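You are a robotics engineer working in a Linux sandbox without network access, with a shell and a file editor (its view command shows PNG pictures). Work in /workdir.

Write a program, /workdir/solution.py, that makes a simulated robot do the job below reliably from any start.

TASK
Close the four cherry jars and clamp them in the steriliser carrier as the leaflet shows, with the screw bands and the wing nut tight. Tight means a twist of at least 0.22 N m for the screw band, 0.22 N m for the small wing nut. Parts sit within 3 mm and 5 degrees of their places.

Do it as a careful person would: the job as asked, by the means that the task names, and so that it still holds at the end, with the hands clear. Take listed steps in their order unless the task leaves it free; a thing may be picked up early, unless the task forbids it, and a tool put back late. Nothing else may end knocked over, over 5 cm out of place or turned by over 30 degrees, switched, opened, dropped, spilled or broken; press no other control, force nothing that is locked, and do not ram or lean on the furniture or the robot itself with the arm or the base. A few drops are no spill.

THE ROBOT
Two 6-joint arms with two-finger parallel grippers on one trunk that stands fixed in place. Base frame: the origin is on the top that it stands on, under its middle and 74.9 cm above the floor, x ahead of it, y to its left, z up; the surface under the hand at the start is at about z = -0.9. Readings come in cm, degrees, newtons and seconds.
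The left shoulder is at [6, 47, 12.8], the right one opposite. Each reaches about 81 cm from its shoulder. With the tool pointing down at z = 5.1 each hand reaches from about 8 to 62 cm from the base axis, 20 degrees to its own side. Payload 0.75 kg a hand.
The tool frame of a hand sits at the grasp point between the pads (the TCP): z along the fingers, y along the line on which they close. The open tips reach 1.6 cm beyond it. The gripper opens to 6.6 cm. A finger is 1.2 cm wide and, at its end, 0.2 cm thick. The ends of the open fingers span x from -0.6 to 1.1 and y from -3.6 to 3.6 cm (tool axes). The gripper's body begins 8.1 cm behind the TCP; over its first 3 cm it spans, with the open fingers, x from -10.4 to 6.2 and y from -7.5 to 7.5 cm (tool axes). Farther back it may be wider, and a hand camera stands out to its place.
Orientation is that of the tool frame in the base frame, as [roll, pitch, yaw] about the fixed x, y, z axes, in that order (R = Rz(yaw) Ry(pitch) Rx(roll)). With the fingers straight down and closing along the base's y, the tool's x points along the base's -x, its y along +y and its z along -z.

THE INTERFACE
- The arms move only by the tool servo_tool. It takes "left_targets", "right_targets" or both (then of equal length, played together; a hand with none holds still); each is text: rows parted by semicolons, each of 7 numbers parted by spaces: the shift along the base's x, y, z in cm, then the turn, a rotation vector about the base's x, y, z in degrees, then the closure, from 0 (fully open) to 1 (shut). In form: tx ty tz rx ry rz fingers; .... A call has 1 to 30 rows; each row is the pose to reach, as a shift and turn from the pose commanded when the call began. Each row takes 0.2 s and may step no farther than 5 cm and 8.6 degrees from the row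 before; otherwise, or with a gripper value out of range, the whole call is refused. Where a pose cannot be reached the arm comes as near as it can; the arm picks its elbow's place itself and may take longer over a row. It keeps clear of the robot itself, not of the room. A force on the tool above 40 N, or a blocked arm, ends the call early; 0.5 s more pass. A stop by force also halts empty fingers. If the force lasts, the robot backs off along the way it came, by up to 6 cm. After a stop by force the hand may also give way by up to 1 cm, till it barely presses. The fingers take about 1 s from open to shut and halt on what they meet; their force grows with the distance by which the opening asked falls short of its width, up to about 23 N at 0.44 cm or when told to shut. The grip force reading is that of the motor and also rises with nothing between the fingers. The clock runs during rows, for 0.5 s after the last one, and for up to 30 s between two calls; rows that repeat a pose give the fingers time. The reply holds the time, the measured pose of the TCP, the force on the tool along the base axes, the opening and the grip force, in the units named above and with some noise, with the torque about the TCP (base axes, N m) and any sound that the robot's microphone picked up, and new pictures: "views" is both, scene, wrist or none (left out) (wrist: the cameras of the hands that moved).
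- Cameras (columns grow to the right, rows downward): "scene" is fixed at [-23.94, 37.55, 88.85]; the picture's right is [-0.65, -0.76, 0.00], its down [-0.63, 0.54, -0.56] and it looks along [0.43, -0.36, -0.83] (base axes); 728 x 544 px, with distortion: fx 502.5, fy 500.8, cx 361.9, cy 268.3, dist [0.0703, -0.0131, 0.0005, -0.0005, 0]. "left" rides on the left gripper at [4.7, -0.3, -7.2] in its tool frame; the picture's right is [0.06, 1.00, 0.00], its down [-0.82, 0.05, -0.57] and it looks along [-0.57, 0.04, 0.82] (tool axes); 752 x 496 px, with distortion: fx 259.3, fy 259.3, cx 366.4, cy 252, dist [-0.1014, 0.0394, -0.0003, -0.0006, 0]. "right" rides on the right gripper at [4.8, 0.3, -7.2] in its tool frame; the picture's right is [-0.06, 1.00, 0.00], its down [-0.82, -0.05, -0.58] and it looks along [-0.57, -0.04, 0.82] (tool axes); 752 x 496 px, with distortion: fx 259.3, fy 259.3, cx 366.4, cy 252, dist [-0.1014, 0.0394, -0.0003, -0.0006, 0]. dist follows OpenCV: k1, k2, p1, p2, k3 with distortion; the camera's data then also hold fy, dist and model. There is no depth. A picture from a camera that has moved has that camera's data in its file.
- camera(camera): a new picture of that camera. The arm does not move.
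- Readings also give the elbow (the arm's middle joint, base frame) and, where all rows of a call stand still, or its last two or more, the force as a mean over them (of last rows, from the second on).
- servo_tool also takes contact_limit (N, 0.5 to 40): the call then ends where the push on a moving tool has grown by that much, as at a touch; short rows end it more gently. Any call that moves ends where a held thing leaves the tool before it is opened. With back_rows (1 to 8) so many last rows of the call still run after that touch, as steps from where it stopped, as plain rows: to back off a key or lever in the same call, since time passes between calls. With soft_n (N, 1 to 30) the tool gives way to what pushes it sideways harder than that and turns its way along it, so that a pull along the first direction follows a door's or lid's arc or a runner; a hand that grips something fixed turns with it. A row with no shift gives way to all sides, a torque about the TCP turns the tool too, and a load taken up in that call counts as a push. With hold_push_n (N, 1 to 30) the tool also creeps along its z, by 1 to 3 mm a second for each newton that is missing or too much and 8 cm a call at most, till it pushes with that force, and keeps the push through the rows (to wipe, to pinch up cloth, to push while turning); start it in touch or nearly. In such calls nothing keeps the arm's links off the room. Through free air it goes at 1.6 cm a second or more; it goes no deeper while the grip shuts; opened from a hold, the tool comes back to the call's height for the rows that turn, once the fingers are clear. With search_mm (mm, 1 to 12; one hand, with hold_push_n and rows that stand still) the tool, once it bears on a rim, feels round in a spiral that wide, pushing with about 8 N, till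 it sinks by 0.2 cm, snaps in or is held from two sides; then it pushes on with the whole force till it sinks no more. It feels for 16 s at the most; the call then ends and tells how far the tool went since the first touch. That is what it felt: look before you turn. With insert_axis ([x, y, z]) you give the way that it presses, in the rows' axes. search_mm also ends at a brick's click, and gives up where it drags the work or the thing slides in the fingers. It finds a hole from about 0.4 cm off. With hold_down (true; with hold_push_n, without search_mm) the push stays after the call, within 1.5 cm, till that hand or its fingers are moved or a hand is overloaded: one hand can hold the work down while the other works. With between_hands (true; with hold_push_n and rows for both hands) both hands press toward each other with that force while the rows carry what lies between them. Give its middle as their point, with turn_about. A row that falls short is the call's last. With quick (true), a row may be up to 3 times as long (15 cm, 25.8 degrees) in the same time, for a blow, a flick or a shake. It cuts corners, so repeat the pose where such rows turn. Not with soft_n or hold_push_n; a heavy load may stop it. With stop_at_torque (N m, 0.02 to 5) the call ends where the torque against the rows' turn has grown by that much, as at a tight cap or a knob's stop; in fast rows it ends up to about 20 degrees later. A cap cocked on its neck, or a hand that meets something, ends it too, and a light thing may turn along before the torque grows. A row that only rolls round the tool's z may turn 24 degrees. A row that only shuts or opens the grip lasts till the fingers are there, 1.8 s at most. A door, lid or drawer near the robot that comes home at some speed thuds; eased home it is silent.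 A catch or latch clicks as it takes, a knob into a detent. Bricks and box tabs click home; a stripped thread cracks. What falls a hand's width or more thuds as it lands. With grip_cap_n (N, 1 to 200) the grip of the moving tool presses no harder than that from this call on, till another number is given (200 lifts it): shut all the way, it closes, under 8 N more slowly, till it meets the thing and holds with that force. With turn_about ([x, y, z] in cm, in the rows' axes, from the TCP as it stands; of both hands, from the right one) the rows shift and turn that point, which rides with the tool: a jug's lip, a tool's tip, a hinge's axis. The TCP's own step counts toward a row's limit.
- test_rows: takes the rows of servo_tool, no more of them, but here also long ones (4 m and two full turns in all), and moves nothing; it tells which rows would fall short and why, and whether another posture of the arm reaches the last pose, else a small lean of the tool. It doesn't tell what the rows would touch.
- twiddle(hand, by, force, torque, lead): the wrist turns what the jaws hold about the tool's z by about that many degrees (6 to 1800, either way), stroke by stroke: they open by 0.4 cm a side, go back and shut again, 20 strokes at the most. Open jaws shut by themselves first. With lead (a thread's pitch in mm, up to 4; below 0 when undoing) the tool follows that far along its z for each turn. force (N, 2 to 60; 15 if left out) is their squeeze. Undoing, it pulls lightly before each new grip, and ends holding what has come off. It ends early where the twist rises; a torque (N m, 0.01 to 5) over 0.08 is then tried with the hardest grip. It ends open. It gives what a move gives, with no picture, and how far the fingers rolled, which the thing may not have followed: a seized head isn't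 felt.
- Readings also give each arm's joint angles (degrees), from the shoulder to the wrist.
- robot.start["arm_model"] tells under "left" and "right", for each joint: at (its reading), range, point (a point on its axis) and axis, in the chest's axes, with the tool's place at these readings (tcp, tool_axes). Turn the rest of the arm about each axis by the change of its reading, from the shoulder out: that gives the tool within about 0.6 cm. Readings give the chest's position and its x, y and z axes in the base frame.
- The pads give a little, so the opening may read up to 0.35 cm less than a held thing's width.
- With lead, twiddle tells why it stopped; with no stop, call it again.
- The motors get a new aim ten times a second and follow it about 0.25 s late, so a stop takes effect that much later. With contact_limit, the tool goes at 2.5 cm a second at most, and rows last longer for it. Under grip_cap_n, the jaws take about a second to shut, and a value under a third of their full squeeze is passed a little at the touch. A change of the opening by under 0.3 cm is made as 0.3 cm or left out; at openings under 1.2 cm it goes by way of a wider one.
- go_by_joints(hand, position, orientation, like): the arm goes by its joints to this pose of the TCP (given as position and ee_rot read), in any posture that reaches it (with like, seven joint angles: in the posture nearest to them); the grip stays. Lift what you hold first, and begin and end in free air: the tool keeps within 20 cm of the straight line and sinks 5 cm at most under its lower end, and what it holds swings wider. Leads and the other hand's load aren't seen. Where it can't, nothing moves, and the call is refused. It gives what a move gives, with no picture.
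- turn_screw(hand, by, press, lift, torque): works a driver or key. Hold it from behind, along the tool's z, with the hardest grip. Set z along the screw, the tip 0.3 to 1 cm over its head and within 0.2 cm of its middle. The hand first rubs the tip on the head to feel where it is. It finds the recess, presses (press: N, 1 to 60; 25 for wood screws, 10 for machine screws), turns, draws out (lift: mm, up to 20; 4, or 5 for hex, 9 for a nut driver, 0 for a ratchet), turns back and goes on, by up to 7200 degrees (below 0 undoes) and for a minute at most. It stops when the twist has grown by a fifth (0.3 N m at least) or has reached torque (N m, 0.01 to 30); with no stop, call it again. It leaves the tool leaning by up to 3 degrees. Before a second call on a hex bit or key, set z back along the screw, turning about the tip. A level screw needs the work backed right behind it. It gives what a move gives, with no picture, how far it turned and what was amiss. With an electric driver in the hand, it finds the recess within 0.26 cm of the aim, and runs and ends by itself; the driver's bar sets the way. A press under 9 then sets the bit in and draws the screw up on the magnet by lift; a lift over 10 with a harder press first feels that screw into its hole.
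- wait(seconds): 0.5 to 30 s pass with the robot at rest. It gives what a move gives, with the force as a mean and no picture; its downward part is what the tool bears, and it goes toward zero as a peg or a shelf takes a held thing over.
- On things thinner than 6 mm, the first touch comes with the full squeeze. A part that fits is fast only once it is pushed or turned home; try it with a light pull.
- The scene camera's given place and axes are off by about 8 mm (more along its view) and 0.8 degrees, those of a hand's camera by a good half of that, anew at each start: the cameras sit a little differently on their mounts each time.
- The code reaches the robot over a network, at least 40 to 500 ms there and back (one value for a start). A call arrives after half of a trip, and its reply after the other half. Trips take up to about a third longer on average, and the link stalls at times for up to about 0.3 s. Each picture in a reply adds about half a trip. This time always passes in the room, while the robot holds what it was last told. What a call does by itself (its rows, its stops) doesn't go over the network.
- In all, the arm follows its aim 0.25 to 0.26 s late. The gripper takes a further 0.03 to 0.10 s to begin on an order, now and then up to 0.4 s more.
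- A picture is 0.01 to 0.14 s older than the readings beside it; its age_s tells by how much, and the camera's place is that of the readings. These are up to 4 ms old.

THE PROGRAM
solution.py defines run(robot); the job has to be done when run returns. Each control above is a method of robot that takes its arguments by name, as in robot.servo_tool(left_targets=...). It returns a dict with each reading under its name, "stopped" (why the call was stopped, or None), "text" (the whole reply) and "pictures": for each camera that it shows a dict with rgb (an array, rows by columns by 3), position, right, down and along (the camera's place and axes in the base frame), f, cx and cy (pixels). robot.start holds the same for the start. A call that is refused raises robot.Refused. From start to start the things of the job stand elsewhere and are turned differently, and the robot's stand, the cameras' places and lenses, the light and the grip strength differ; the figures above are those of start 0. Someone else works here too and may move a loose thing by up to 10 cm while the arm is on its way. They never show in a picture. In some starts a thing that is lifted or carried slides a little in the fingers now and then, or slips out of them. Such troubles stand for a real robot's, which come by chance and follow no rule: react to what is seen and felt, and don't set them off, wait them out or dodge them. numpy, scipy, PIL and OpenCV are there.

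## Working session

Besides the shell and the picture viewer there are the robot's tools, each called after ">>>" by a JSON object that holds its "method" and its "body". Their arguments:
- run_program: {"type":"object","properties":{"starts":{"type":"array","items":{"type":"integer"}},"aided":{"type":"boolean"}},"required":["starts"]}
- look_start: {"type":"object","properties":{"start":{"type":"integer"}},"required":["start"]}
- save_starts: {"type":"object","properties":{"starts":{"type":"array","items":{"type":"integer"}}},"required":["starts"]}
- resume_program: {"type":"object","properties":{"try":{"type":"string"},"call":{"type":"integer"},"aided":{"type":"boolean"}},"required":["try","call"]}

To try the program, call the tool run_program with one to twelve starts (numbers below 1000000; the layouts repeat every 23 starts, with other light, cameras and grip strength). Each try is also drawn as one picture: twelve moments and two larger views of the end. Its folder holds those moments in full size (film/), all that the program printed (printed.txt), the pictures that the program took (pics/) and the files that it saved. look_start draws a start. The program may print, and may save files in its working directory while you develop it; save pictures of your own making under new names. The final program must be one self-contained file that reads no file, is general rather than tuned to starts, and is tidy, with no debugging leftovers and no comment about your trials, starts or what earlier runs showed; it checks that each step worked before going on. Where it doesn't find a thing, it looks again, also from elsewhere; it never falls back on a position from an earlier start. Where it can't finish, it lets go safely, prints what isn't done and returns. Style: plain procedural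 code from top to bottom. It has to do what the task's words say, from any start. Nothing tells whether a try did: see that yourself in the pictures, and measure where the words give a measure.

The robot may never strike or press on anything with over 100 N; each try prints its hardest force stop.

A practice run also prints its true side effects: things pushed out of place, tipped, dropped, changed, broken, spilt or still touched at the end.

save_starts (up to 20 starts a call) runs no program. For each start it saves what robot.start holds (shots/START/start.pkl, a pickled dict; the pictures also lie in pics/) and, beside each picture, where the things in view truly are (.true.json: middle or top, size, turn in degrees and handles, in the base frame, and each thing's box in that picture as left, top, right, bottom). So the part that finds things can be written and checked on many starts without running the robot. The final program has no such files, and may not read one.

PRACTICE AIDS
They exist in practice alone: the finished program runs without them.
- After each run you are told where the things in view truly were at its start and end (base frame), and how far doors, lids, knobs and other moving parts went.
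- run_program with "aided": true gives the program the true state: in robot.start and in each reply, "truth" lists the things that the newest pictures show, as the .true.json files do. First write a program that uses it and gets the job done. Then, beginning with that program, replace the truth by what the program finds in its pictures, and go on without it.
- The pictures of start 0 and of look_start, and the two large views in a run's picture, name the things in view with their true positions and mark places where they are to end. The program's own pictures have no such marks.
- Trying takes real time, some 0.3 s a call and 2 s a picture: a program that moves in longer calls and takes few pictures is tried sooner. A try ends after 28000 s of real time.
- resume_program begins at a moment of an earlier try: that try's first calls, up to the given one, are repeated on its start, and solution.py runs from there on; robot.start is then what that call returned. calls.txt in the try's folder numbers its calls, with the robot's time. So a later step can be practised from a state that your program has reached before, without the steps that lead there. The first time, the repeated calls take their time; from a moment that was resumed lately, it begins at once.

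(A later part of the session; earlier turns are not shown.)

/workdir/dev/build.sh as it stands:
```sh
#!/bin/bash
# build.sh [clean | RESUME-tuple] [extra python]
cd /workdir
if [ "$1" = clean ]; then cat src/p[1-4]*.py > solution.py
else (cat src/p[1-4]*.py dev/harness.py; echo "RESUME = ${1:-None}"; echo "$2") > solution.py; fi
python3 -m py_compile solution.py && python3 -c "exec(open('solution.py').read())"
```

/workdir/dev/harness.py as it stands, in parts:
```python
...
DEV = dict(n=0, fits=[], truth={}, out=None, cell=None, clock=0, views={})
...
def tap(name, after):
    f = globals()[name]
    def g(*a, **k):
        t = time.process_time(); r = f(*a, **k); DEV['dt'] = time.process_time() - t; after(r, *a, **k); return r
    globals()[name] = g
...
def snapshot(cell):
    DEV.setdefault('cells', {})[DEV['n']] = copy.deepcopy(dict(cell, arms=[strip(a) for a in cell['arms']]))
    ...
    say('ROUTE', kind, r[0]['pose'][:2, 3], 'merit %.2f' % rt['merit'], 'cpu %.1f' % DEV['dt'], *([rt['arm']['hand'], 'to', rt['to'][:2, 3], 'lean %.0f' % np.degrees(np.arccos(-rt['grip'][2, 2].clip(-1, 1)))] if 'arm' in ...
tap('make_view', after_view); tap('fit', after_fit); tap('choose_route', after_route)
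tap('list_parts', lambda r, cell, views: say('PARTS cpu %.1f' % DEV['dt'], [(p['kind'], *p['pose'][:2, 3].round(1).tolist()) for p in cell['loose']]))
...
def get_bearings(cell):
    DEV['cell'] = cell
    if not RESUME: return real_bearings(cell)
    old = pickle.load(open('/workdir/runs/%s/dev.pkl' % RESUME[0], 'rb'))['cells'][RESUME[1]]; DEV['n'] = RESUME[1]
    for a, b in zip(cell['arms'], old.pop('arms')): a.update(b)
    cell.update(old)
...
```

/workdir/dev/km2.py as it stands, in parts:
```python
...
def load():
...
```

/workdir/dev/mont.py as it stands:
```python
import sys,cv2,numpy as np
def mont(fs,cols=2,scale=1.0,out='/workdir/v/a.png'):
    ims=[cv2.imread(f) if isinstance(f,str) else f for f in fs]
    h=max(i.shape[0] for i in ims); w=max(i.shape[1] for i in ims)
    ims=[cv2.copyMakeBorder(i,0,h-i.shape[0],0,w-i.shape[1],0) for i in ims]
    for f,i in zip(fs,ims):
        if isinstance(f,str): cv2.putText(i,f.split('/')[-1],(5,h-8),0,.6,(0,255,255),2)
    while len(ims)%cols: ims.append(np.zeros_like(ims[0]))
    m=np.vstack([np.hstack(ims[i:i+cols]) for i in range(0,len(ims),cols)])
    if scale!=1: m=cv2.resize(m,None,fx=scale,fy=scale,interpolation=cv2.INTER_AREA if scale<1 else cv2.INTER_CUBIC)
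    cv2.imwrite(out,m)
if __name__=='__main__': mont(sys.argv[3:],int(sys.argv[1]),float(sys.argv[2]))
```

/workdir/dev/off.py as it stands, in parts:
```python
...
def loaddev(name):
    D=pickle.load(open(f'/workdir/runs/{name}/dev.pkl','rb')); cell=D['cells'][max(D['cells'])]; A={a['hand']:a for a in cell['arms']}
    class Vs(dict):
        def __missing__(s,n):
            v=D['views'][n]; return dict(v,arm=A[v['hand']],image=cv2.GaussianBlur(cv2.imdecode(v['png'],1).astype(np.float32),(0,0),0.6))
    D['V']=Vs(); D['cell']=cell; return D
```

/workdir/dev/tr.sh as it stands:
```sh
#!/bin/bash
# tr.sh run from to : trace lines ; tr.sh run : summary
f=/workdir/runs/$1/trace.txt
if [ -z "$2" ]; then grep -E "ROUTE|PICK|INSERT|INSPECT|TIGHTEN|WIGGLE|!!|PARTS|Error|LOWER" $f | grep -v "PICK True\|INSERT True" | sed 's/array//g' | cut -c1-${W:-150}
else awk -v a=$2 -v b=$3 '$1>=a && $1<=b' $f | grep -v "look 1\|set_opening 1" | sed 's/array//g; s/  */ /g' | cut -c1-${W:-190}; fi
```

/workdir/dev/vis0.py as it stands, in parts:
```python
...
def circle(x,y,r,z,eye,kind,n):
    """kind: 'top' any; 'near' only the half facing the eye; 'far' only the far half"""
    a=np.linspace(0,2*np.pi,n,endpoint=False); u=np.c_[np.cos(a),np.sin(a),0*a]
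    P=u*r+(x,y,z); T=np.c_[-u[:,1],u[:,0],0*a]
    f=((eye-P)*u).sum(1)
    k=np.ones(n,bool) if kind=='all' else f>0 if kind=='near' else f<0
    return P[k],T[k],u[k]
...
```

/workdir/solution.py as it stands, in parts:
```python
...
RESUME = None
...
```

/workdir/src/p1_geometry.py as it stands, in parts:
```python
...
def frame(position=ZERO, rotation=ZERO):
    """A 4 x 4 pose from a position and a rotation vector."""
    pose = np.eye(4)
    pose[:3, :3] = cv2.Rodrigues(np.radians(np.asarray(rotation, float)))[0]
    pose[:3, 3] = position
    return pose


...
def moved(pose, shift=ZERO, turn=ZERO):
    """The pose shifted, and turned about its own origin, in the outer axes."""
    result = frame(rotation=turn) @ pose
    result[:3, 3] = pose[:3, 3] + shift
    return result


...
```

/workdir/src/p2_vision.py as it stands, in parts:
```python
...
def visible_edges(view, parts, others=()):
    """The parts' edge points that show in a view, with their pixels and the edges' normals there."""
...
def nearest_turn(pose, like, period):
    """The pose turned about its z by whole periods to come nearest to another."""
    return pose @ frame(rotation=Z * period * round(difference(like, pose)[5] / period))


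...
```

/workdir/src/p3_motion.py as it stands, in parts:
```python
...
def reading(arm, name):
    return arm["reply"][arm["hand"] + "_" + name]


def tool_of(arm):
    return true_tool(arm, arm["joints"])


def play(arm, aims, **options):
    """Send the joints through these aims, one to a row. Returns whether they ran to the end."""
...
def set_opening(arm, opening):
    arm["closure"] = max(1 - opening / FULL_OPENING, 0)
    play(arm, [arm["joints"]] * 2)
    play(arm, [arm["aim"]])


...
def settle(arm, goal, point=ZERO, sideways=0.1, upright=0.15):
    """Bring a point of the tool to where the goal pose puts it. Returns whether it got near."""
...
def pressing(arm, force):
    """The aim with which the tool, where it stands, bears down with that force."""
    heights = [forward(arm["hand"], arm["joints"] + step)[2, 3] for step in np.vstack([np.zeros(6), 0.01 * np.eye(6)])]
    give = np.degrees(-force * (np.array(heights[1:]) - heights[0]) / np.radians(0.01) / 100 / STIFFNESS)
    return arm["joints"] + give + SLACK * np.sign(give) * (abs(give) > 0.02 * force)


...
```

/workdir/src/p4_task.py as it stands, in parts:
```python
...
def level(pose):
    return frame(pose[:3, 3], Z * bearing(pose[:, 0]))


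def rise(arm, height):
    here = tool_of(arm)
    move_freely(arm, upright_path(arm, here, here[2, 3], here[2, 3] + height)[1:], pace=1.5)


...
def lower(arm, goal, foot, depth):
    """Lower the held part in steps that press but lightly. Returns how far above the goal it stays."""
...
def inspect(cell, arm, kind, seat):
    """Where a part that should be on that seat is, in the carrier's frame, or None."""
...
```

```bash
cd /workdir && W=170 dev/tr.sh 015_start0 309 436 | grep -v "set_opening\|let_go"
```

```text
309 t461 fit insert>in_hand band [23.09 -0.4 8.77] yaw 63 d [-0.08 -0.09 0.1 0.11 -0.11 -0. ] share 0.81 TRUE [23.5, -0.5] 8.8 yaw -128.0 tilt 0
309 t461 fit insert>find_assembly carrier [26.89 4.07 -1.03] yaw 3 d [-0.01 0.06 0.07 -0.05 0.03 -0.1 ] share 0.74 TRUE [27.3, 3.9] -0.9 yaw -87.0 tilt 0
310 t462 . r insert>settle 2 [23.24 -0.1 11.01] tl [-0. -0.] q5 6.4 F [0.5, 1.2, 2.2] Tz 0.08 w 5.64 22.8 
311 t463 . r insert>settle 2 [23.06 -0.06 11.01] tl [-0.5 0. ] q5 5.8 F [-1.0, -1.9, -0.1] Tz -0.04 w 5.64 22.2 
312 t464 . r insert>settle 2 [23.06 -0.06 11.01] tl [-0.5 0. ] q5 5.9 F [-2.5, -5.8, -0.7] Tz 0.03 w 5.64 22.8 
313 t465 . r insert>settle 2 [23.29 -0.08 11.01] tl [0.1 0. ] q5 6.3 F [-1.2, -4.1, 0.3] Tz 0.03 w 5.64 22.8 
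314 t466 . r insert>settle 2 [23.09 -0.1 11.01] tl [-0.4 -0.1] q5 6.0 F [-2.8, -6.6, -1.5] Tz -0.03 w 5.64 23.1 
315 t467 . r insert>settle 2 [23.18 -0.01 11. ] tl [-0.1 0.2] q5 6.0 F [-2.5, -5.4, 0.0] Tz 0.03 w 5.64 22.4 
316 t468 . r insert>lower 4 [23.21 0.12 10.66] tl [-0.1 0.4] q5 6.1 F [0.9, 2.4, 5.4] Tz -0.06 w 5.64 22.6 
317 t470 . r insert>lower 3 [23.22 0.11 10.65] tl [-0.2 0.5] q5 6.0 F [0.9, 2.5, 10.1] Tz -0.03 w 5.64 22.4 
318 t474 . r insert>lower>wiggle 16 [23.23 0.17 10.65] tl [-0.2 0.8] q5 6.2 F [-0.3, -2.5, 7.4] Tz 0.02 w 5.64 22.8 
318 t474 WIGGLE None
319 t474 . r insert>lower 2 [23.24 0.13 10.64] tl [-0.1 0.6] q5 6.2 F [-0.1, -1.2, 6.5] Tz 0.03 w 5.64 23.0 
319 t474 LOWER 0.9149959220946133
320 t476 . r insert>rise 3 [23.13 0.1 11.3 ] tl [-0.5 0.1] q5 6.3 F [-1.3, -2.7, -2.5] Tz -0.04 w 5.64 22.5 
321 t476 fit insert>in_hand band [22.91 -0.22 8.17] yaw 63 d [-0.01 -0.01 0.01 -0.64 0.27 0.02] share 0.86 TRUE [23.4, -0.3] 8.2 yaw -128.0 tilt 1
321 t476 fit insert>find_assembly carrier [26.88 4.07 -1.02] yaw 3 d [-0.01 0.01 0.08 -0.06 0.04 -0.1 ] share 0.73 TRUE [27.3, 3.9] -0.9 yaw -87.0 tilt 0
322 t478 . r insert>settle 2 [23.17 -0.08 10.89] tl [-0. 0.3] q5 6.4 F [3.4, 7.2, -1.2] Tz 0.04 w 5.64 22.9 
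323 t478 . r insert>settle 2 [23.05 0.09 11.23] tl [0.4 0.7] q5 6.5 F [1.5, 5.3, -0.5] Tz -0.02 w 5.64 22.8 
324 t480 . r insert>settle 2 [23.05 -0.01 11.24] tl [0.4 0.5] q5 6.7 F [1.2, 2.3, -1.3] Tz 0.07 w 5.64 22.4 
325 t481 . r insert>lower 4 [23.11 -0.03 11.15] tl [0.7 0.4] q5 6.8 F [1.1, 1.9, 2.1] Tz 0.02 w 5.64 22.6 
326 t485 . r insert>lower>wiggle 16 [23.12 -0.07 10.86] tl [0.6 0.5] q5 6.8 F [0.4, 3.3, 1.6] Tz 0.0 w 5.64 23.1 
326 t485 WIGGLE None
327 t486 . r insert>lower 3 [23.2 -0.01 10.72] tl [0.9 0.8] q5 6.9 F [0.3, 3.9, 1.2] Tz 0.01 w 5.64 22.6 
328 t487 . r insert>lower 2 [23.22 -0.01 10.66] tl [0.9 0.9] q5 6.9 F [0.7, 1.1, 1.4] Tz 0.04 w 5.64 22.5 
328 t487 LOWER 0.934929177480738
329 t488 . r insert>rise 3 [23.14 -0.09 11.63] tl [0.8 0.6] q5 6.9 F [0.0, -0.6, -3.1] Tz 0.03 w 5.64 22.8 
330 t489 fit insert>in_hand band [22.97 -0.39 8.5 ] yaw 63 d [ 0. -0. 0. -0.08 0.04 -0. ] share 0.88 TRUE [23.5, -0.5] 8.5 yaw -128.0 tilt 1
330 t489 fit insert>find_assembly carrier [26.86 4.07 -1.02] yaw 3 d [-0.02 -0. 0.08 -0.09 0. 0.11] share 0.77 TRUE [27.3, 3.9] -0.9 yaw -87.0 tilt 0
331 t490 . r insert>settle 3 [23.21 -0.04 11.53] tl [0.9 0.9] q5 6.6 F [-0.3, 1.8, 2.4] Tz -0.05 w 5.64 22.9 
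332 t491 . r insert>settle 2 [22.97 0.05 11.32] tl [0.2 0.9] q5 6.0 F [-1.5, -3.3, -0.2] Tz -0.05 w 5.64 22.9 
333 t492 . r insert>settle 2 [23.09 -0.15 10.87] tl [-0.2 0.2] q5 6.2 F [-2.2, -5.9, -1.5] Tz 0.09 w 5.64 22.5 
334 t493 . r insert>settle 2 [23.09 -0.14 10.87] tl [-0.2 0.3] q5 6.2 F [-1.1, -3.5, -0.7] Tz 0.0 w 5.64 22.3 
335 t494 . r insert>settle 2 [23.04 -0.02 10.88] tl [-0.4 0.5] q5 6.1 F [-0.5, -2.8, -0.3] Tz -0.02 w 5.64 22.5 
336 t495 . r insert>settle 2 [23.13 0.1 10.9 ] tl [-0.1 0.8] q5 6.5 F [-0.9, -3.7, -0.3] Tz -0.01 w 5.64 22.3 
337 t496 . r insert>settle 2 [23.09 -0.05 10.88] tl [-0.2 0.4] q5 6.5 F [-1.8, -4.7, -0.6] Tz -0.05 w 5.64 22.6 
338 t498 . r insert>lower 4 [23.21 0.17 10.66] tl [-0. 0.9] q5 6.5 F [-1.2, -1.3, 6.0] Tz -0.04 w 5.64 22.8 
339 t499 . r insert>lower 2 [23.23 0.19 10.66] tl [0. 1.] q5 6.4 F [-1.9, -1.7, 7.5] Tz -0.04 w 5.64 23.1 
340 t502 . r insert>lower>wiggle 16 [23.51 0.21 10.62] tl [-0. 1.3] q5 5.9 F [1.0, 2.4, 8.8] Tz 0.02 w 5.64 21.9 
340 t502 WIGGLE None
341 t503 . r insert>lower 2 [23.49 0.24 10.63] tl [-0.3 1.6] q5 5.3 F [3.4, 5.6, 10.1] Tz -0.03 w 5.64 22.8 
341 t503 LOWER 0.9008839189655129
342 t505 . r insert>rise 3 [23.61 0.24 11.3 ] tl [-0.2 1.3] q5 5.3 F [-1.8, -2.0, -2.8] Tz 0.0 w 5.64 22.6 
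343 t505 fit insert>in_hand band [23.4 -0.05 8.16] yaw 63 d [-0. -0.01 -0. -0.78 0.24 0.11] share 0.82 TRUE [23.9, -0.1] 8.1 yaw -128.0 tilt 1
343 t505 fit insert>find_assembly carrier [26.9 4.06 -1.02] yaw 3 d [ 0.04 -0.02 0.08 -0.05 -0.01 0.11] share 0.67 TRUE [27.3, 3.9] -0.9 yaw -87.0 tilt 0
344 t507 . r insert>settle 2 [23.45 0.03 11. ] tl [0.4 1.5] q5 5.8 F [3.6, 7.9, -0.4] Tz 0.05 w 5.64 22.7 
345 t508 . r insert>settle 2 [23.04 -0.11 11.08] tl [0.5 1.3] q5 6.4 F [3.5, 8.4, 0.0] Tz 0.08 w 5.64 22.4 
346 t508 . r insert>settle 2 [23.09 -0.16 11.11] tl [0.7 1.1] q5 6.5 F [-1.3, -4.6, -2.0] Tz 0.02 w 5.64 22.8 
347 t510 . r insert>settle 2 [23.18 0.05 11.21] tl [0.9 1.8] q5 6.4 F [1.5, 1.3, 0.0] Tz -0.02 w 5.64 23.2 
348 t510 . r insert>settle 2 [23.14 -0.02 11.21] tl [0.8 1.5] q5 6.5 F [0.8, 0.5, -1.8] Tz 0.03 w 5.64 22.5 
349 t512 . r insert>lower 4 [23.09 -0.11 10.88] tl [0.8 1.4] q5 6.5 F [1.6, 4.1, 1.3] Tz 0.05 w 5.64 22.4 
350 t513 . r insert>lower 3 [23.14 -0.04 10.75] tl [0.8 1.7] q5 6.5 F [0.8, 2.7, 1.9] Tz 0.01 w 5.64 23.0 
351 t514 . r insert>lower 2 [23.12 -0.08 10.59] tl [0.8 1.7] q5 6.5 F [1.7, 1.4, 2.5] Tz 0.01 w 5.64 22.7 
352 t515 . r insert>lower 2 [23.11 -0.04 10.37] tl [0.9 1.9] q5 6.4 F [1.7, 2.6, 2.4] Tz 0.06 w 5.64 22.4 
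353 t516 . r insert>lower 2 [23.13 -0.06 10.24] tl [1. 2.] q5 6.4 F [0.9, 1.5, 1.7] Tz 0.01 w 5.64 22.6 
354 t517 . r insert>lower 2 [23.13 -0.05 10.04] tl [1.1 2.2] q5 6.5 F [1.3, 2.3, 2.3] Tz 0.02 w 5.64 22.8 
355 t518 . r insert>lower 2 [23.1 -0.07 9.89] tl [1. 2.2] q5 6.4 F [-0.5, -0.5, 1.1] Tz 0.04 w 5.64 22.7 
356 t519 . r insert>lower 2 [23.07 -0.13 9.81] tl [1. 2.1] q5 6.5 F [1.4, 2.7, 1.6] Tz 0.04 w 5.64 22.7 
356 t519 LOWER 0.08328779763764782
356 t519 INSERT True
360 t523 . r rise 4 [23.03 -0.36 12.87] tl [1. 1.7] q5 6.3 F [-0.2, -0.8, -4.7] Tz -0.03 w 6.6 0.1 
361 t524 fit inspect>find_assembly carrier [26.88 4.05 -1.02] yaw 3 d [-0.02 -0.01 0.08 -0.07 0.02 0.09] share 0.74 TRUE [27.3, 3.9] -0.9 yaw -87.0 tilt 0
361 t524 fit inspect band [22.91 -0.41 6.75] yaw 63 d [-0.02 -0.03 0.17 -0.03 -0.24 -0. ] share 0.70 TRUE [23.4, -0.5] 6.7 yaw -128.0 tilt 0
361 t524 INSPECT band (([-4.22, -4.23, 7.77]), ([-0.02, -0.03, 0.17, -0.05, -0.23, -0.01]))
362 t527 . r screw_home 7 [22.81 -0.17 13.72] tl [-0.6 0.5] q5 -34.0 F [-3.2, -8.7, -1.3] Tz -0.04 w 6.6 0.1 
363 t528 . r screw_home>settle 3 [22.87 -0.32 11.99] tl [-0.1 0.7] q5 -34.0 F [-0.3, 1.2, 2.7] Tz 0.0 w 6.6 0.0 
364 t529 . r screw_home>settle 2 [23.11 -0.41 11.54] tl [ 0.4 -0. ] q5 -33.9 F [0.4, 0.2, 1.4] Tz 0.05 w 6.6 0.0 
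365 t530 . r screw_home>settle 2 [22.83 -0.54 11.55] tl [-0.5 -0.4] q5 -34.3 F [-2.3, -6.5, -1.0] Tz -0.04 w 6.6 0.0 
366 t531 . r screw_home>settle 2 [22.96 -0.41 11.55] tl [-0. -0.] q5 -34.4 F [-1.5, -4.3, -0.7] Tz 0.02 w 6.6 0.0 
367 t532 . r screw_home>settle 3 [23.01 -0.33 9.92] tl [0.3 0.2] q5 -33.5 F [0.6, 0.6, 2.0] Tz 0.04 w 6.6 0.0 
368 t533 fit screw_home>inspect>find_assembly carrier [26.89 4.03 -1.04] yaw 3 d [ 0.02 -0.02 0.06 -0.06 0.07 0.06] share 0.60 TRUE [27.3, 3.9] -0.9 yaw -87.0 tilt 0
368 t533 fit screw_home>inspect band [23. -0.45 6.67] yaw 103 d [ 0.06 -0.02 -0.07 -0.09 -0.06 0.01] share 0.75 TRUE [23.4, -0.5] 6.7 yaw -128.0 tilt 0
368 t533 INSPECT band (([-4.17, -4.25, 7.7 ]), ([ 0.06, -0.02, -0.07, -0.1 , -0.05, 0.01]))
369 t534 . r screw_home>settle 2 [22.93 -0.47 9.92] tl [ 0.1 -0.3] q5 -33.5 F [-1.5, -2.9, -0.2] Tz -0.03 w 6.6 0.0 
372 t541 . r screw_home>turn_pressing 16 [22.88 -0.31 9.78] tl [ 0.5 -0.3] q5 76.1 F [-0.6, -2.0, 9.6] Tz 0.04 w 5.68 22.9 
376 t547 . r screw_home 15 [22.97 -0.29 9.75] tl [ 0.8 -0.2] q5 -33.6 F [0.6, 2.4, 0.9] Tz -0.03 w 6.6 0.0 
377 t548 fit screw_home>inspect>find_assembly carrier [26.87 4.06 -1.03] yaw 3 d [-0.02 0.03 0.07 -0.1 0.09 0.09] share 0.60 TRUE [27.3, 3.9] -0.9 yaw -87.0 tilt 0
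377 t548 fit screw_home>inspect band [23. -0.44 6.55] yaw 103 d [ 0.02 -0.02 -0.14 0.1 -0.18 -0. ] share 0.85 TRUE [23.4, -0.5] 6.6 yaw 123.0 tilt 0
377 t548 INSPECT band (([-4.15, -4.27, 7.56]), ([ 0.02, -0.02, -0.14, 0.09, -0.18, -0. ]))
378 t549 . r screw_home>settle 2 [22.9 -0.57 9.71] tl [ 0.6 -0.9] q5 -33.6 F [-1.0, -2.9, -0.5] Tz -0.05 w 6.6 0.0 
379 t550 . r screw_home>settle 2 [23.01 -0.44 9.63] tl [ 0. -0.2] q5 -34.2 F [2.3, 5.9, 1.1] Tz -0.02 w 6.6 0.0 
382 t557 . r screw_home>turn_pressing 16 [22.89 -0.43 9.37] tl [ 0.3 -0.2] q5 75.4 F [0.7, 3.9, 9.6] Tz 0.1 w 5.71 23.0 
386 t563 . r screw_home 15 [22.81 -0.5 9.32] tl [ 0.2 -0.5] q5 -33.9 F [0.4, 1.9, 0.6] Tz -0.06 w 6.6 0.2 
387 t564 . r screw_home>settle 2 [22.92 -0.65 9.33] tl [-0.2 -0.7] q5 -34.4 F [0.8, 1.6, -2.6] Tz -0.09 w 6.6 0.0 
388 t566 . r screw_home>settle 2 [23.14 -0.37 9.57] tl [0.1 0.4] q5 -33.7 F [-1.2, 0.2, -2.7] Tz -0.01 w 6.6 0.1 
389 t566 fit screw_home>inspect>find_assembly carrier [26.87 4.06 -1.05] yaw 3 d [ 0. 0.01 0.05 -0.05 0.05 -0.08] share 0.60 TRUE [27.3, 3.9] -0.9 yaw -87.0 tilt 0
389 t566 fit screw_home>inspect band [23.03 -0.6 6.44] yaw 103 d [ 0.04 -0.16 -0.08 0.04 -0.02 0. ] share 0.82 TRUE [23.4, -0.6] 6.5 yaw 13.0 tilt 0
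389 t566 INSPECT band (([-4.12, -4.43, 7.48]), ([ 0.03, -0.16, -0.08, 0.04, -0.02, 0. ]))
390 t568 . r screw_home>settle 2 [23.03 -0.67 9.56] tl [-0.3 -0.5] q5 -33.7 F [-0.5, -0.3, -1.1] Tz -0.01 w 6.6 0.1 
393 t574 . r screw_home>turn_pressing 16 [22.61 -0.47 9.46] tl [-0.3 -0.6] q5 57.7 F [0.8, 3.3, 0.0] Tz -0.01 w 5.74 22.8 stopped in row 15 (right hand): the torque grew 
397 t580 . r screw_home 13 [22.7 -0.15 10.34] tl [-1.6 -0.1] q5 -35.6 F [-1.4, -4.6, -0.9] Tz -0.03 w 6.6 0.1 
398 t581 . r screw_home>settle 2 [23.18 -0.37 9.31] tl [-0. -0.1] q5 -34.0 F [3.0, 7.2, -0.2] Tz 0.03 w 6.6 0.1 
399 t582 . r screw_home>settle 2 [23.1 -0.57 9.33] tl [-0.2 -0.7] q5 -33.9 F [0.6, 2.4, -0.7] Tz -0.03 w 6.6 0.1 
400 t583 fit screw_home>inspect>find_assembly carrier [26.88 4.03 -1.01] yaw 3 d [ 0.01 -0.03 0.09 -0.07 0.08 0. ] share 0.64 TRUE [27.3, 3.9] -0.9 yaw -87.0 tilt 0
400 t583 fit screw_home>inspect band [23.06 -0.52 6.37] yaw 103 d [ 0.02 0.11 -0.11 0.05 -0.12 0.01] share 0.76 TRUE [23.5, -0.5] 6.4 yaw -75.0 tilt 0
400 t583 INSPECT band (([-4.09, -4.32, 7.37]), ([ 0.02, 0.11, -0.11, 0.04, -0.12, 0.01]))
401 t584 . r screw_home>settle 2 [23. -0.54 9.25] tl [-0.3 -0.4] q5 -34.5 F [4.0, 9.3, -0.8] Tz -0.01 w 6.6 0.0 
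402 t585 . r screw_home>settle 2 [23.01 -0.52 9.51] tl [-0.2 0.1] q5 -34.3 F [2.4, 7.6, -0.8] Tz 0.04 w 6.6 0.0 
405 t592 . r screw_home>turn_pressing 16 [22.9 -0.49 9.34] tl [ 0.1 -0.4] q5 76.1 F [-0.1, 2.7, 2.3] Tz 0.1 w 5.74 23.2 
409 t598 . r screw_home 15 [22.77 -0.84 9.56] tl [ 0.7 -2. ] q5 -32.4 F [0.9, 2.7, -1.3] Tz -0.06 w 6.6 0.0 
410 t599 . r screw_home>settle 2 [23.17 -0.6 9.51] tl [0.1 0. ] q5 -34.3 F [3.1, 8.9, -0.1] Tz -0.04 w 6.6 0.1 
411 t600 fit screw_home>inspect>find_assembly carrier [26.88 4.02 -1.09] yaw 4 d [ 0.01 -0.01 0.01 -0.02 0.01 0.21] share 0.65 TRUE [27.3, 3.9] -0.9 yaw -87.0 tilt 0
411 t600 fit screw_home>inspect band [22.88 -0.58 6.23] yaw 104 d [-0.19 -0.03 -0.06 0. 0.11 -0. ] share 0.65 TRUE [23.3, -0.6] 6.3 yaw -173.0 tilt 0
411 t600 INSPECT band (([-4.29, -4.34, 7.31]), ([-0.2 , -0.02, -0.06, 0.01, 0.11, -0. ]))
412 t601 . r screw_home>settle 2 [22.78 -0.68 9.51] tl [-1. -0.2] q5 -35.0 F [0.5, 1.1, -1.9] Tz -0.05 w 6.6 0.1 
413 t602 . r screw_home>settle 2 [22.95 -0.54 9.48] tl [0.2 0.1] q5 -33.9 F [2.7, 7.3, -0.3] Tz 0.09 w 6.6 0.2 
416 t610 . r screw_home>turn_pressing 19 [22.77 -0.58 9.4 ] tl [0.7 0.1] q5 43.4 F [1.2, 4.0, 0.3] Tz -0.07 w 5.68 22.8 stopped in row 16 (right hand): the torque grew by
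417 t612 . r screw_home>tighten 2 [22.78 -0.51 9.32] tl [0.9 0.5] q5 44.3 F [2.7, 8.7, 12.1] Tz 0.1 w 5.68 23.0 
418 t612 . r screw_home>tighten 2 [22.78 -0.52 9.32] tl [0.8 0.4] q5 46.0 F [1.4, 0.4, 6.8] Tz 0.07 w 5.68 22.2 
419 t614 . r screw_home>tighten 2 [22.79 -0.55 9.31] tl [0.8 0.3] q5 47.3 F [-0.4, -1.2, 7.2] Tz 0.03 w 5.68 22.4 
420 t614 . r screw_home>tighten 2 [22.79 -0.57 9.3 ] tl [0.9 0.2] q5 49.2 F [-0.3, -2.1, 8.6] Tz 0.1 w 5.68 22.6 
421 t616 . r screw_home>tighten 2 [22.79 -0.57 9.29] tl [0.9 0.2] q5 50.5 F [-0.9, -1.4, 8.5] Tz 0.07 w 5.68 22.3 
422 t616 . r screw_home>tighten 2 [22.79 -0.58 9.29] tl [1. 0.3] q5 52.1 F [1.9, 6.8, 10.8] Tz 0.07 w 5.68 22.5 
423 t617 . r screw_home>tighten 2 [22.79 -0.58 9.28] tl [1.1 0.4] q5 53.3 F [2.0, 6.6, 14.0] Tz 0.06 w 5.68 22.2 
424 t618 . r screw_home>tighten 2 [22.79 -0.58 9.28] tl [1.1 0.5] q5 54.8 F [0.6, 2.9, 12.0] Tz 0.15 w 5.68 22.5 
425 t619 . r screw_home>tighten 2 [22.78 -0.58 9.27] tl [1.3 0.3] q5 56.5 F [1.9, 3.0, 11.8] Tz 0.07 w 5.68 22.6 
426 t620 . r screw_home>tighten 2 [22.78 -0.58 9.27] tl [1.3 0.3] q5 58.1 F [1.6, 2.5, 12.1] Tz 0.1 w 5.68 22.6 
427 t621 . r screw_home>tighten 2 [22.78 -0.58 9.27] tl [1.3 0.4] q5 59.7 F [0.3, 1.6, 12.0] Tz 0.11 w 5.68 22.7 
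428 t622 . r screw_home>tighten 2 [22.78 -0.58 9.27] tl [1.2 0.4] q5 60.6 F [0.3, 4.4, 12.0] Tz 0.11 w 5.68 22.7 
429 t623 . r screw_home>tighten 2 [22.78 -0.57 9.25] tl [1.6 0.3] q5 62.9 F [1.5, 2.2, 15.7] Tz 0.1 w 5.68 22.2 
430 t624 . r screw_home>tighten 2 [22.77 -0.56 9.16] tl [1.6 0.1] q5 64.1 F [0.2, 2.4, 13.6] Tz 0.04 w 5.64 22.2 
431 t625 . r screw_home>tighten 2 [22.77 -0.55 9.15] tl [1.6 0.2] q5 65.9 F [2.7, 5.6, 15.8] Tz 0.11 w 5.64 22.7 
432 t626 . r screw_home>tighten 2 [22.76 -0.56 9.14] tl [1.6 0.2] q5 67.2 F [0.7, 3.4, 13.6] Tz 0.03 w 5.64 22.4 
433 t627 . r screw_home>tighten 2 [22.76 -0.55 9.14] tl [1.7 0.2] q5 68.9 F [1.3, 3.4, 13.8] Tz 0.05 w 5.64 22.2 
434 t628 . r screw_home>tighten 2 [22.76 -0.55 9.14] tl [1.7 0.1] q5 70.4 F [0.4, 0.3, 12.7] Tz 0.11 w 5.64 22.2 
434 t628 TIGHTEN False
```

```bash
cd /workdir && W=150 dev/tr.sh 015_start0 441 650 | grep "turn_pressing\|fit screw_home>inspect band\|TIGHTEN\|!!" | sed 's/screw_home>//'; W=150 dev/tr.sh 015_start0 489 545 | grep tighten | awk '{print $1,$6,$7,$8,$9,$(NF-10),$(NF-9),$(NF-5),$(NF-3),$(NF-1)}' | paste - - 
```

```text
441 t637 fit inspect band [22.89 -0.63 6.13] yaw 103 d [ 0.05 -0.09 -0.16 0.09 -0.27 -0. ] share 0.82 TRUE [23.3, -0.7] 6.1 yaw 82.0 tilt 0
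448 t649 . r turn_pressing 19 [22.6 -0.52 9.19] tl [ 0.5 -0.6] q5 52.0 F [2.5, 5.4, 1.0] Tz -0.04 w 5.64 21.0 stopped in row 16 (right hand
472 t671 TIGHTEN False
479 t680 fit inspect band [22.98 -0.61 6.08] yaw 104 d [ 0.07 0.07 -0.03 0.07 -0.09 0.01] share 0.84 TRUE [23.4, -0.7] 6.1 yaw -14.0 tilt 0
485 t691 . r turn_pressing 19 [22.74 -0.52 9.17] tl [ 0.4 -0.8] q5 54.3 F [1.8, 4.7, 0.4] Tz -0.07 w 5.68 22.9 stopped in row 17 (right han
509 t713 TIGHTEN False
516 t722 fit inspect band [22.96 -0.64 6.07] yaw 103 d [ 0. -0.06 -0.03 0.1 -0.16 0. ] share 0.86 TRUE [23.4, -0.7] 6.1 yaw -124.0 tilt 0
523 t735 . r turn_pressing 19 [22.28 -0.58 8.86] tl [-1.2 -0.5] q5 60.3 F [0.2, 4.2, -0.5] Tz -0.07 w 5.58 20.0 stopped in row 18 (right ha
537 t749 TIGHTEN False
544 t758 fit inspect band [22.98 -0.5 6.08] yaw 103 d [ 0.04 0.14 -0. 0.04 0. 0.01] share 0.83 TRUE [23.4, -0.5] 6.1 yaw 139.0 tilt 0
547 t766 . r turn_pressing 19 [22.77 -0.49 9.13] tl [ 0.4 -0.4] q5 67.2 F [1.6, 2.9, 1.7] Tz -0.08 w 5.64 22.6 stopped in row 19 (right han
571 t788 TIGHTEN False
578 t798 fit inspect band [22.85 -0.62 6.07] yaw 103 d [-0.14 -0.12 0.02 0.23 -0.16 -0. ] share 0.83 TRUE [23.3, -0.7] 6.1 yaw 14.0 tilt 0
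588 t811 . r turn_pressing 19 [22.54 -0.5 8.99] tl [ 0.6 -0.4] q5 75.5 F [2.3, 4.0, 4.1] Tz 0.31 w 5.64 21.0 
599 t822 TIGHTEN False
605 t830 fit inspect band [22.84 -0.61 6.08] yaw 103 d [-0.02 0.05 0.02 0.28 -0.16 0.01] share 0.77 TRUE [23.2, -0.6] 6.1 yaw -94.0 tilt 0
609 t839 . r turn_pressing 19 [22.63 -0.52 9.18] tl [-0.3 0.1] q5 74.7 F [0.7, 2.8, 1.1] Tz -0.04 w 5.64 21.6 stopped in row 19 (right hand
642 t868 TIGHTEN False
650 t879 fit inspect band [22.87 -0.7 5.99] yaw 103 d [ 0.08 -0.17 -0.11 0.19 -0.06 -0. ] share 0.11 TRUE [23.5, -2.3] 5.4 yaw 166.0 tilt 1
489 2 [22.69 -0.53 9.15] q5 59.3 10.0] 0.15 5.68	490 2 [22.66 -0.52 9.15] q5 60.9 12.4] 0.24 5.68
491 2 [22.65 -0.51 9.14] q5 62.3 11.1] 0.21 5.68	492 2 [22.65 -0.51 9.14] q5 63.7 13.6] 0.29 5.68
493 2 [22.65 -0.52 9.14] q5 65.2 13.3] 0.3 5.68	494 2 [22.65 -0.51 9.14] q5 66.6 15.0] 0.29 5.68
495 2 [22.64 -0.5 9.13] q5 67.9 14.8] 0.27 5.68	496 2 [22.62 -0.47 9.13] q5 69.7 15.9] 0.32 5.68
497 2 [22.6 -0.47 9.11] q5 71.2 12.2] 0.32 5.68	498 2 [22.59 -0.47 9.1 q5 72.7 16.4] 0.26 5.68
499 2 [22.57 -0.47 9.08] q5 74.3 15.5] 0.3 5.68	500 2 [22.56 -0.47 8.95] q5 75.7 12.9] 0.41 5.68
501 1 [22.56 -0.48 8.95] q5 76.0 13.5] 0.22 5.68	502 1 [22.56 -0.48 8.95] q5 76.1 14.4] 0.17 5.68
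503 1 [22.56 -0.48 8.94] q5 76.1 13.8] 0.15 5.68	504 2 [22.57 -0.49 8.92] q5 77.2 13.0] 0.32 5.68
505 2 [22.58 -0.48 8.9 q5 78.9 14.3] 0.23 5.68	506 2 [22.56 -0.48 8.87] q5 80.0 14.3] 0.34 5.68
507 1 [22.56 -0.48 8.87] q5 80.3 14.1] 0.24 5.68	508 1 [22.57 -0.48 8.87] q5 80.4 14.1] 0.18 5.68
509 1 [22.57 -0.49 8.87] q5 80.5 14.0] 0.18 5.68	524 2 [22.31 -0.59 8.85] q5 61.1 9.5] 0.05 5.58
525 2 [22.33 -0.6 8.86] q5 62.4 9.7] 0.15 5.58	526 2 [22.33 -0.57 8.84] q5 63.8 8.8] 0.26 5.58
527 2 [22.35 -0.55 8.81] q5 64.9 13.1] 0.25 5.58	528 2 [22.31 -0.57 8.81] q5 66.6 7.6] 0.25 5.58
529 2 [22.29 -0.54 8.82] q5 68.3 13.5] 0.29 5.58	530 2 [22.28 -0.52 8.81] q5 69.7 12.7] 0.26 5.58
531 2 [22.28 -0.5 8.81] q5 71.1 13.0] 0.3 5.58	532 2 [22.26 -0.48 8.82] q5 72.5 13.6] 0.27 5.58
533 2 [22.25 -0.46 8.82] q5 74.3 14.3] 0.28 5.58	534 2 [22.25 -0.44 8.81] q5 75.6 14.4] 0.3 5.58
535 2 [22.22 -0.44 8.71] q5 77.5 12.5] 0.28 5.58	536 2 [22.1 -0.42 8.48] q5 79.0 12.6] 0.19 5.58
537 2 [22.02 -0.42 8.33] q5 80.5 11.2] 0.24 5.54	
```

```bash
cd /workdir && W=150 dev/tr.sh 015_start0 636 650 | sed 's/screw_home>//'; grep "torque grew" runs/015_start0/trace.txt | sed 's/.*stopped/stopped/' | head -4; python3 - <<'E'
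s=open('/workdir/dev/harness.py').read()
s=s.replace("tap('make_view', after_view);","tap('play', lambda *a, **k: snapshot(DEV['cell'])); tap('trust_readings', lambda *a, **k: snapshot(DEV['cell']))\ntap('make_view', after_view);")
s=s.replace("""    old = pickle.load(open('/workdir/runs/%s/dev.pkl' % RESUME[0], 'rb'))['cells'][RESUME[1]]; DEV['n'] = RESUME[1]
    for a, b in zip(cell['arms'], old.pop('arms')): a.update(b)""","""    cs = pickle.load(open('/workdir/runs/%s/dev.pkl' % RESUME[0], 'rb'))['cells']; old = cs[max(n for n in cs if n <= RESUME[1])]; DEV['n'] = RESUME[1]
    for a, b in zip(cell['arms'], old.pop('arms')): a.update({k: v for k, v in b.items() if RESUME[1] in cs or k not in ('aim', 'joints', 'closure')})""")
open('/workdir/dev/harness.py','w').write(s)
E
cat > dev/x1.py <<'E'
def tell(arm, tag):
    play(arm, [arm['aim']], views='wrist'); T = tool_of(arm)
    t = [t for t in DEV['truth'] if norm(t['centre'][:2] - T[:2, 3]) < 3]
    print(tag, 'z %.2f' % (T[2, 3] - DEV['cell']['table']), 'q5 %.1f lag %.2f' % (arm['joints'][5], (arm['aim'] - arm['joints'])[5]), reading(arm, 'wrist_force'), reading(arm, 'wrist_torque')[2], reading(arm, 'grip_width'), [(x['name'][-3:], x['yaw'], x['tilt']) for x in t if 'stop' not in x['name']])
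def fit_all(cell, kind):
    if kind != 'band': return
    arm = cell['arms'][0]; seat = level(inspect(cell, arm, 'band', frame((-4.2, -4.2, 7.1))))
    grip = frame(Z * 1.65) @ frame(rotation=Y * 180) @ frame((-0.27, 0, -1.6))
    rise(arm, 2.5); set_opening(arm, 4.5)
    pose = nearest_turn(cell['carrier'] @ seat, tool_of(arm) @ inv(grip), 1)
    settle(arm, moved(pose @ grip, Z * 0.4), Z * 1.6, sideways=0.06)
    print(lower(arm, moved(pose @ grip, -Z * 0.2), Z * 1.6, 0))
    tell(arm, 'down')
    for force in (15, 22, 30):
        aim = pressing(arm, force); play(arm, [aim] * 2); tell(arm, 'F%d' % force)
        for k in range(8):
            aim = aim + 1.0 * np.eye(6)[5]; play(arm, [aim] * 2); a = reading(arm, 'wrist_torque')[2]; tell(arm, '  %.2f' % a)
            if (arm['aim'] - arm['joints'])[5] > 2.6: break
    play(arm, [arm['joints']] * 2); rise(arm, 3); tell(arm, 'end')
    raise RuntimeError('x')
E
dev/build.sh '("015_start0",516)' "$(cat dev/x1.py)"
```

```text
636 t864 . r tighten>twist_of 1 [22.8 -0.51 8.9 ] tl [1.3 0. ] q5 99.9 F [1.4, 6.6, 16.4] Tz 0.27 w 5.64 22.2 
637 t864 . r tighten>twist_of 1 [22.8 -0.51 8.9 ] tl [1.2 0.1] q5 100.0 F [1.6, 5.6, 17.7] Tz 0.17 w 5.64 22.7 
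638 t865 . r tighten>twist_of 1 [22.8 -0.51 8.9 ] tl [1.2 0.1] q5 100.1 F [1.7, 5.9, 16.4] Tz 0.14 w 5.64 21.3 
639 t866 . r tighten 2 [22.8 -0.51 8.9 ] tl [1.2 0.1] q5 101.1 F [2.2, 6.0, 13.9] Tz 0.38 w 5.64 22.6 
640 t867 . r tighten>twist_of 1 [22.8 -0.51 8.9 ] tl [1.2 0.1] q5 101.3 F [2.9, 4.6, 12.9] Tz 0.23 w 5.64 21.9 
641 t868 . r tighten>twist_of 1 [22.8 -0.51 8.89] tl [1.2 0.1] q5 101.5 F [1.9, 4.5, 13.1] Tz 0.19 w 5.64 22.2 
642 t868 . r tighten>twist_of 1 [22.79 -0.51 8.89] tl [1.2 0.1] q5 101.5 F [1.3, 3.9, 13.9] Tz 0.17 w 5.64 22.3 
642 t868 TIGHTEN False
643 t869 . r let_go 1 [22.72 -0.5 8.91] tl [ 1.7 -0.1] q5 101.8 F [-0.3, 0.0, 0.0] Tz 0.01 w 5.64 22.4 
644 t870 . r let_go>set_opening 2 [22.82 -0.49 8.89] tl [ 2.2 -0.2] q5 102.1 F [1.2, 2.5, -2.6] Tz -0.02 w 6.53 0.0 
646 t875 . r screw_home 18 [22.59 -0.29 9.72] tl [ 0.5 -0.5] q5 -34.6 F [-3.4, -7.7, -0.6] Tz -0.01 w 6.6 0.0 
647 t876 . r settle 2 [23.15 -0.39 9.39] tl [-0.2 0.3] q5 -34.5 F [0.1, 5.0, 1.3] Tz 0.07 w 6.6 0.1 
648 t877 . r settle 2 [23.22 -0.68 8.91] tl [ 0.3 -0.2] q5 -33.7 F [2.7, 6.2, 0.0] Tz 0.04 w 6.6 0.0 
649 t878 . r settle 2 [22.85 -0.71 8.98] tl [ 0.1 -0.5] q5 -34.0 F [1.5, 1.6, -2.0] Tz -0.05 w 6.6 0.1 
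650 t879 fit inspect>find_assembly carrier [26.84 4.01 -1.05] yaw 3 d [-0.03 0.03 0.05 -0.14 0.05 -0.39] share 0.57 TRUE [27.3, 3.8] -0.9 y
650 t879 fit inspect band [22.87 -0.7 5.99] yaw 103 d [ 0.08 -0.17 -0.11 0.19 -0.06 -0. ] share 0.11 TRUE [23.5, -2.3] 5.4 yaw 166.0 tilt 1
650 t879 INSPECT band None
stopped in row 15 (right hand): the torque grew by the amount asked; the commanded pose is now the measured one 
stopped in row 16 (right hand): the torque grew by the amount asked; the commanded pose is now the measured one 
stopped in row 16 (right hand): the torque grew by the amount asked; the commanded pose is now the measured one 
stopped in row 17 (right hand): the torque grew by the amount asked; the commanded pose is now the measured one 
```

>>> {"method": "resume_program", "body": {"try": "015_start0", "call": 516, "aided": true}}

```text
start 0: the program ran to its end; ended at 798 s after 76 calls; force stops 0; side effects: none; picture: runs/016_start0/film.png
truly, at the start (base frame, cm): small cherry jar middle [27.0, 24.0, 2.7], turned -29.0 degrees; glass stopper middle [9.7, 12.1, 0.0], turned 5.0 degrees; small cherry jar middle [41.2, 42.2, 2.7], turned 117.0 degrees; glass stopper middle [51.5, -11.2, 0.0], turned 162.0 degrees; small cherry jar middle [47.1, 30.8, 2.7], turned 66.0 degrees; glass stopper middle [36.0, -15.7, 0.0], turned -10.0 degrees; small cherry jar middle [6.6, 27.0, 2.7], turned -125.0 degrees; glass stopper middle [28.6, -17.4, 0.0], turned -96.0 degrees; hold-down cross middle [48.3, 14.6, 0.2], turned -48.0 degrees; screw band middle [24.1, -40.5, -0.1], turned -132.0 degrees; screw band middle [5.9, -17.0, -0.1], turned -101.0 degrees; screw band middle [49.7, -2.3, -0.1], turned 10.0 degrees; screw band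 middle [40.2, -28.8, -0.1], turned -85.0 degrees; small wing nut middle [20.8, 32.8, 0.0], turned 16.0 degrees; steriliser carrier middle [27.3, 3.9, 5.3], turned -87.0 degrees; leaflet middle [72.1, 3.6, 12.3], turned -85.0 degrees
truly, at the end (base frame, cm): small cherry jar middle [22.8, 7.7, 3.5], turned -57.0 degrees; glass stopper middle [31.2, 8.3, 7.4], turned -6.0 degrees; small cherry jar middle [31.7, 0.0, 3.5], turned -102.0 degrees; glass stopper middle [31.7, -0.1, 7.5], turned -147.0 degrees; small cherry jar middle [23.4, -0.7, 3.5], turned 177.0 degrees; glass stopper middle [22.8, 7.7, 7.6], turned 97.0 degrees; small cherry jar middle [31.2, 8.3, 3.5], turned -33.0 degrees; glass stopper middle [23.4, -0.6, 7.4], turned 88.0 degrees; hold-down cross middle [48.3, 14.6, 0.2], turned -48.0 degrees; screw band middle [24.1, -40.5, -0.1], turned -132.0 degrees; screw band middle [23.4, -0.7, 6.9], turned -134.0 degrees; screw band middle [49.7, -2.3, -0.1], turned 10.0 degrees; screw band middle [40.2, -28.8, -0.1], turned -85.0 degrees; small wing nut middle [20.8, 32.8, 0.0], turned 16.0 degrees
[-0.6, -1.4, 17.6] 0.1 4.49 [('jar', -175.0, 0), ('and', -125.0, 0)]
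  0.13 z 10.41 q5 -31.1 lag 0.83 [0.5, -0.8, 19.2] 0.1 4.49 [('jar', -175.0, 0), ('and', -126.0, 0)]
  0.14 z 10.42 q5 -29.9 lag 0.60 [-0.8, -1.5, 18.9] 0.11 4.49 [('jar', -176.0, 0), ('and', -126.0, 0)]
  0.18 z 10.41 q5 -28.8 lag 0.56 [-0.5, -1.1, 19.4] 0.15 4.52 [('jar', -176.0, 0), ('and', -126.0, 0)]
  0.16 z 10.41 q5 -28.3 lag 1.07 [0.5, -1.4, 18.5] 0.11 4.49 [('jar', -176.0, 0), ('and', -126.0, 0)]
  0.12 z 10.41 q5 -26.9 lag 0.61 [1.1, 1.6, 21.2] 0.08 4.52 [('jar', -176.0, 0), ('and', -127.0, 0)]
F22 z 10.39 q5 -26.9 lag -0.00 [2.6, 7.6, 25.6] -0.06 4.52 [('jar', -176.0, 0), ('and', -127.0, 0)]
  0.21 z 10.39 q5 -26.7 lag 0.80 [1.8, 4.7, 25.1] 0.18 4.52 [('jar', -177.0, 0), ('and', -127.0, 0)]
  0.22 z 10.39 q5 -25.7 lag 0.86 [0.1, 1.1, 22.2] 0.17 4.49 [('jar', -177.0, 0), ('and', -127.0, 0)]
  0.24 z 10.39 q5 -24.8 lag 0.96 [-0.4, -0.9, 23.0] 0.2 4.49 [('jar', -177.0, 0), ('and', -128.0, 0)]
  0.17 z 10.41 q5 -23.5 lag 0.63 [1.7, 2.0, 25.2] 0.11 4.49 [('jar', -177.0, 0), ('and', -128.0, 0)]
  0.28 z 10.41 q5 -22.6 lag 0.72 [1.4, 5.2, 28.4] 0.17 4.49 [('jar', -178.0, 0), ('and', -128.0, 0)]
  0.16 z 10.40 q5 -21.4 lag 0.54 [1.0, 3.1, 24.2] 0.15 4.49 [('jar', -178.0, 0), ('and', -129.0, 0)]
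  0.32 z 10.41 q5 -20.5 lag 0.62 [0.2, 1.4, 25.3] 0.19 4.49 [('jar', -179.0, 0), ('and', -129.0, 0)]
  0.22 z 10.40 q5 -19.2 lag 0.35 [0.4, 1.9, 26.2] 0.1 4.49 [('jar', -179.0, 0), ('and', -130.0, 0)]
F30 z 10.39 q5 -19.3 lag 0.10 [2.9, 8.7, 35.4] -0.08 4.49 [('jar', -179.0, 0), ('and', -130.0, 0)]
  0.29 z 10.39 q5 -18.8 lag 0.59 [2.9, 8.2, 35.4] 0.16 4.49 [('jar', -179.0, 0), ('and', -130.0, 0)]
  0.32 z 10.39 q5 -17.7 lag 0.50 [3.1, 9.1, 33.8] 0.18 4.49 [('jar', -180.0, 0), ('and', -131.0, 0)]
  0.30 z 10.40 q5 -16.7 lag 0.50 [3.0, 6.9, 33.9] 0.21 4.49 [('jar', 180.0, 0), ('and', -131.0, 0)]
  0.23 z 10.40 q5 -15.7 lag 0.51 [2.7, 7.2, 34.0] 0.13 4.49 [('jar', 179.0, 0), ('and', -132.0, 0)]
  0.29 z 10.41 q5 -14.7 lag 0.50 [2.0, 2.1, 31.9] 0.21 4.49 [('jar', 179.0, 0), ('and', -132.0, 0)]
  0.29 z 10.41 q5 -13.6 lag 0.39 [1.2, 3.1, 31.0] 0.21 4.49 [('jar', 178.0, 0), ('and', -133.0, 0)]
  0.32 z 10.38 q5 -12.5 lag 0.25 [0.7, 2.8, 29.9] 0.14 4.49 [('jar', 178.0, 0), ('and', -133.0, 0)]
  0.38 z 10.37 q5 -12.0 lag 0.73 [0.1, 1.7, 30.7] 0.18 4.49 [('jar', 177.0, 0), ('and', -134.0, 0)]
end z 12.83 q5 -12.1 lag -0.16 [0.0, -0.7, -3.1] -0.05 4.49 [('jar', 177.0, 0), ('and', -134.0, 0)]
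Not done: x
```

```bash
cd /workdir && awk '($1>=391 && $1<=398)||($1>=403 && $1<=409) ||($1>=644 && $1<=646)' runs/015_start0/trace.txt | sed 's/screw_home>//; s/  */ /g' | cut -c1-140; grep "^650.*inspect band" runs/015_start0/trace.txt | cut -c130-; cd dev; cat > t14.py <<'E'
from off import *
D=loaddev(sys.argv[1]); ims=[]
for n in map(int,sys.argv[3:]):
    im=D['V'][n]['image'][...,::-1].astype(np.uint8).copy(); cv2.putText(im,str(n),(5,25),0,.8,(0,255,255),2)
    for f in D['fits']:
        if f['n']==n:
            M=f['pose']@inv(f['parts'][0]['pose'])
            for u in visible_edges(D['V'][n],[dict(p,pose=M@p['pose']) for p in f['parts']],f['others'])[1]: cv2.circle(im,tuple((u*16).astype(int)),12,(0,255,0) if len(f['parts'])>1 else (255,0,255),-1,cv2.LINE_AA,4)
    ims.append(im[:,126:626])
mont(ims,min(len(ims),int(sys.argv[2])),1)
E
python3 t14.py 015_start0 2 309 330 605 650
```

```text
391 t569 . r set_opening 2 [23.02 -0.69 9.57] tl [-0.5 -0.5] q5 -33.8 F [-1.6, -4.1, 0.9] Tz 0.02 w 5.74 22.6 
392 t570 . r set_opening 1 [23.02 -0.69 9.57] tl [-0.5 -0.6] q5 -33.7 F [-1.2, -3.6, 0.4] Tz 0.01 w 5.74 23.0 
393 t574 . r turn_pressing 16 [22.61 -0.47 9.46] tl [-0.3 -0.6] q5 57.7 F [0.8, 3.3, 0.0] Tz -0.01 w 5.74 22.8 stopped in row 15 (right hand
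394 t575 . r let_go 1 [22.62 -0.44 9.47] tl [-0.3 -0.6] q5 57.3 F [0.1, 0.4, -2.5] Tz 0.07 w 5.74 22.9 
395 t576 . r let_go>set_opening 2 [22.67 -0.32 9.47] tl [-0.1 -0.2] q5 57.3 F [1.1, 4.8, -0.5] Tz -0.03 w 6.6 0.0 
396 t576 . r let_go>set_opening 1 [22.67 -0.32 9.47] tl [-0.1 -0.2] q5 57.3 F [2.2, 5.4, -0.5] Tz -0.01 w 6.6 0.1 
397 t580 . r screw_home 13 [22.7 -0.15 10.34] tl [-1.6 -0.1] q5 -35.6 F [-1.4, -4.6, -0.9] Tz -0.03 w 6.6 0.1 
398 t581 . r settle 2 [23.18 -0.37 9.31] tl [-0. -0.1] q5 -34.0 F [3.0, 7.2, -0.2] Tz 0.03 w 6.6 0.1 
403 t586 . r set_opening 2 [23.05 -0.5 9.48] tl [-0.2 0.2] q5 -34.2 F [0.4, 1.3, 0.6] Tz -0.06 w 5.74 22.5 
404 t587 . r set_opening 1 [23.05 -0.5 9.48] tl [-0.2 0.2] q5 -34.2 F [0.2, 1.2, 0.1] Tz -0.04 w 5.74 22.7 
405 t592 . r turn_pressing 16 [22.9 -0.49 9.34] tl [ 0.1 -0.4] q5 76.1 F [-0.1, 2.7, 2.3] Tz 0.1 w 5.74 23.2 
406 t592 . r let_go 1 [22.75 -0.44 9.5 ] tl [ 0.5 -0.7] q5 76.9 F [-0.6, -2.5, -0.4] Tz 0.06 w 5.74 22.7 
407 t594 . r let_go>set_opening 2 [22.83 -0.75 9.69] tl [ 0.7 -1.8] q5 77.6 F [-2.0, -6.2, -1.5] Tz 0.05 w 6.6 0.1 
408 t594 . r let_go>set_opening 1 [22.83 -0.75 9.69] tl [ 0.7 -1.8] q5 77.6 F [-1.4, -6.4, -1.7] Tz 0.05 w 6.6 0.0 
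409 t598 . r screw_home 15 [22.77 -0.84 9.56] tl [ 0.7 -2. ] q5 -32.4 F [0.9, 2.7, -1.3] Tz -0.06 w 6.6 0.0 
644 t870 . r let_go>set_opening 2 [22.82 -0.49 8.89] tl [ 2.2 -0.2] q5 102.1 F [1.2, 2.5, -2.6] Tz -0.02 w 6.53 0.0 
645 t871 . r let_go>set_opening 1 [22.82 -0.49 8.89] tl [ 2.2 -0.2] q5 102.1 F [0.6, 2.6, -2.1] Tz 0.0 w 6.53 0.0 
646 t875 . r screw_home 18 [22.59 -0.29 9.72] tl [ 0.5 -0.5] q5 -34.6 F [-3.4, -7.7, -0.6] Tz -0.01 w 6.6 0.0 
-2.3] 5.4 yaw 166.0 tilt 18
```

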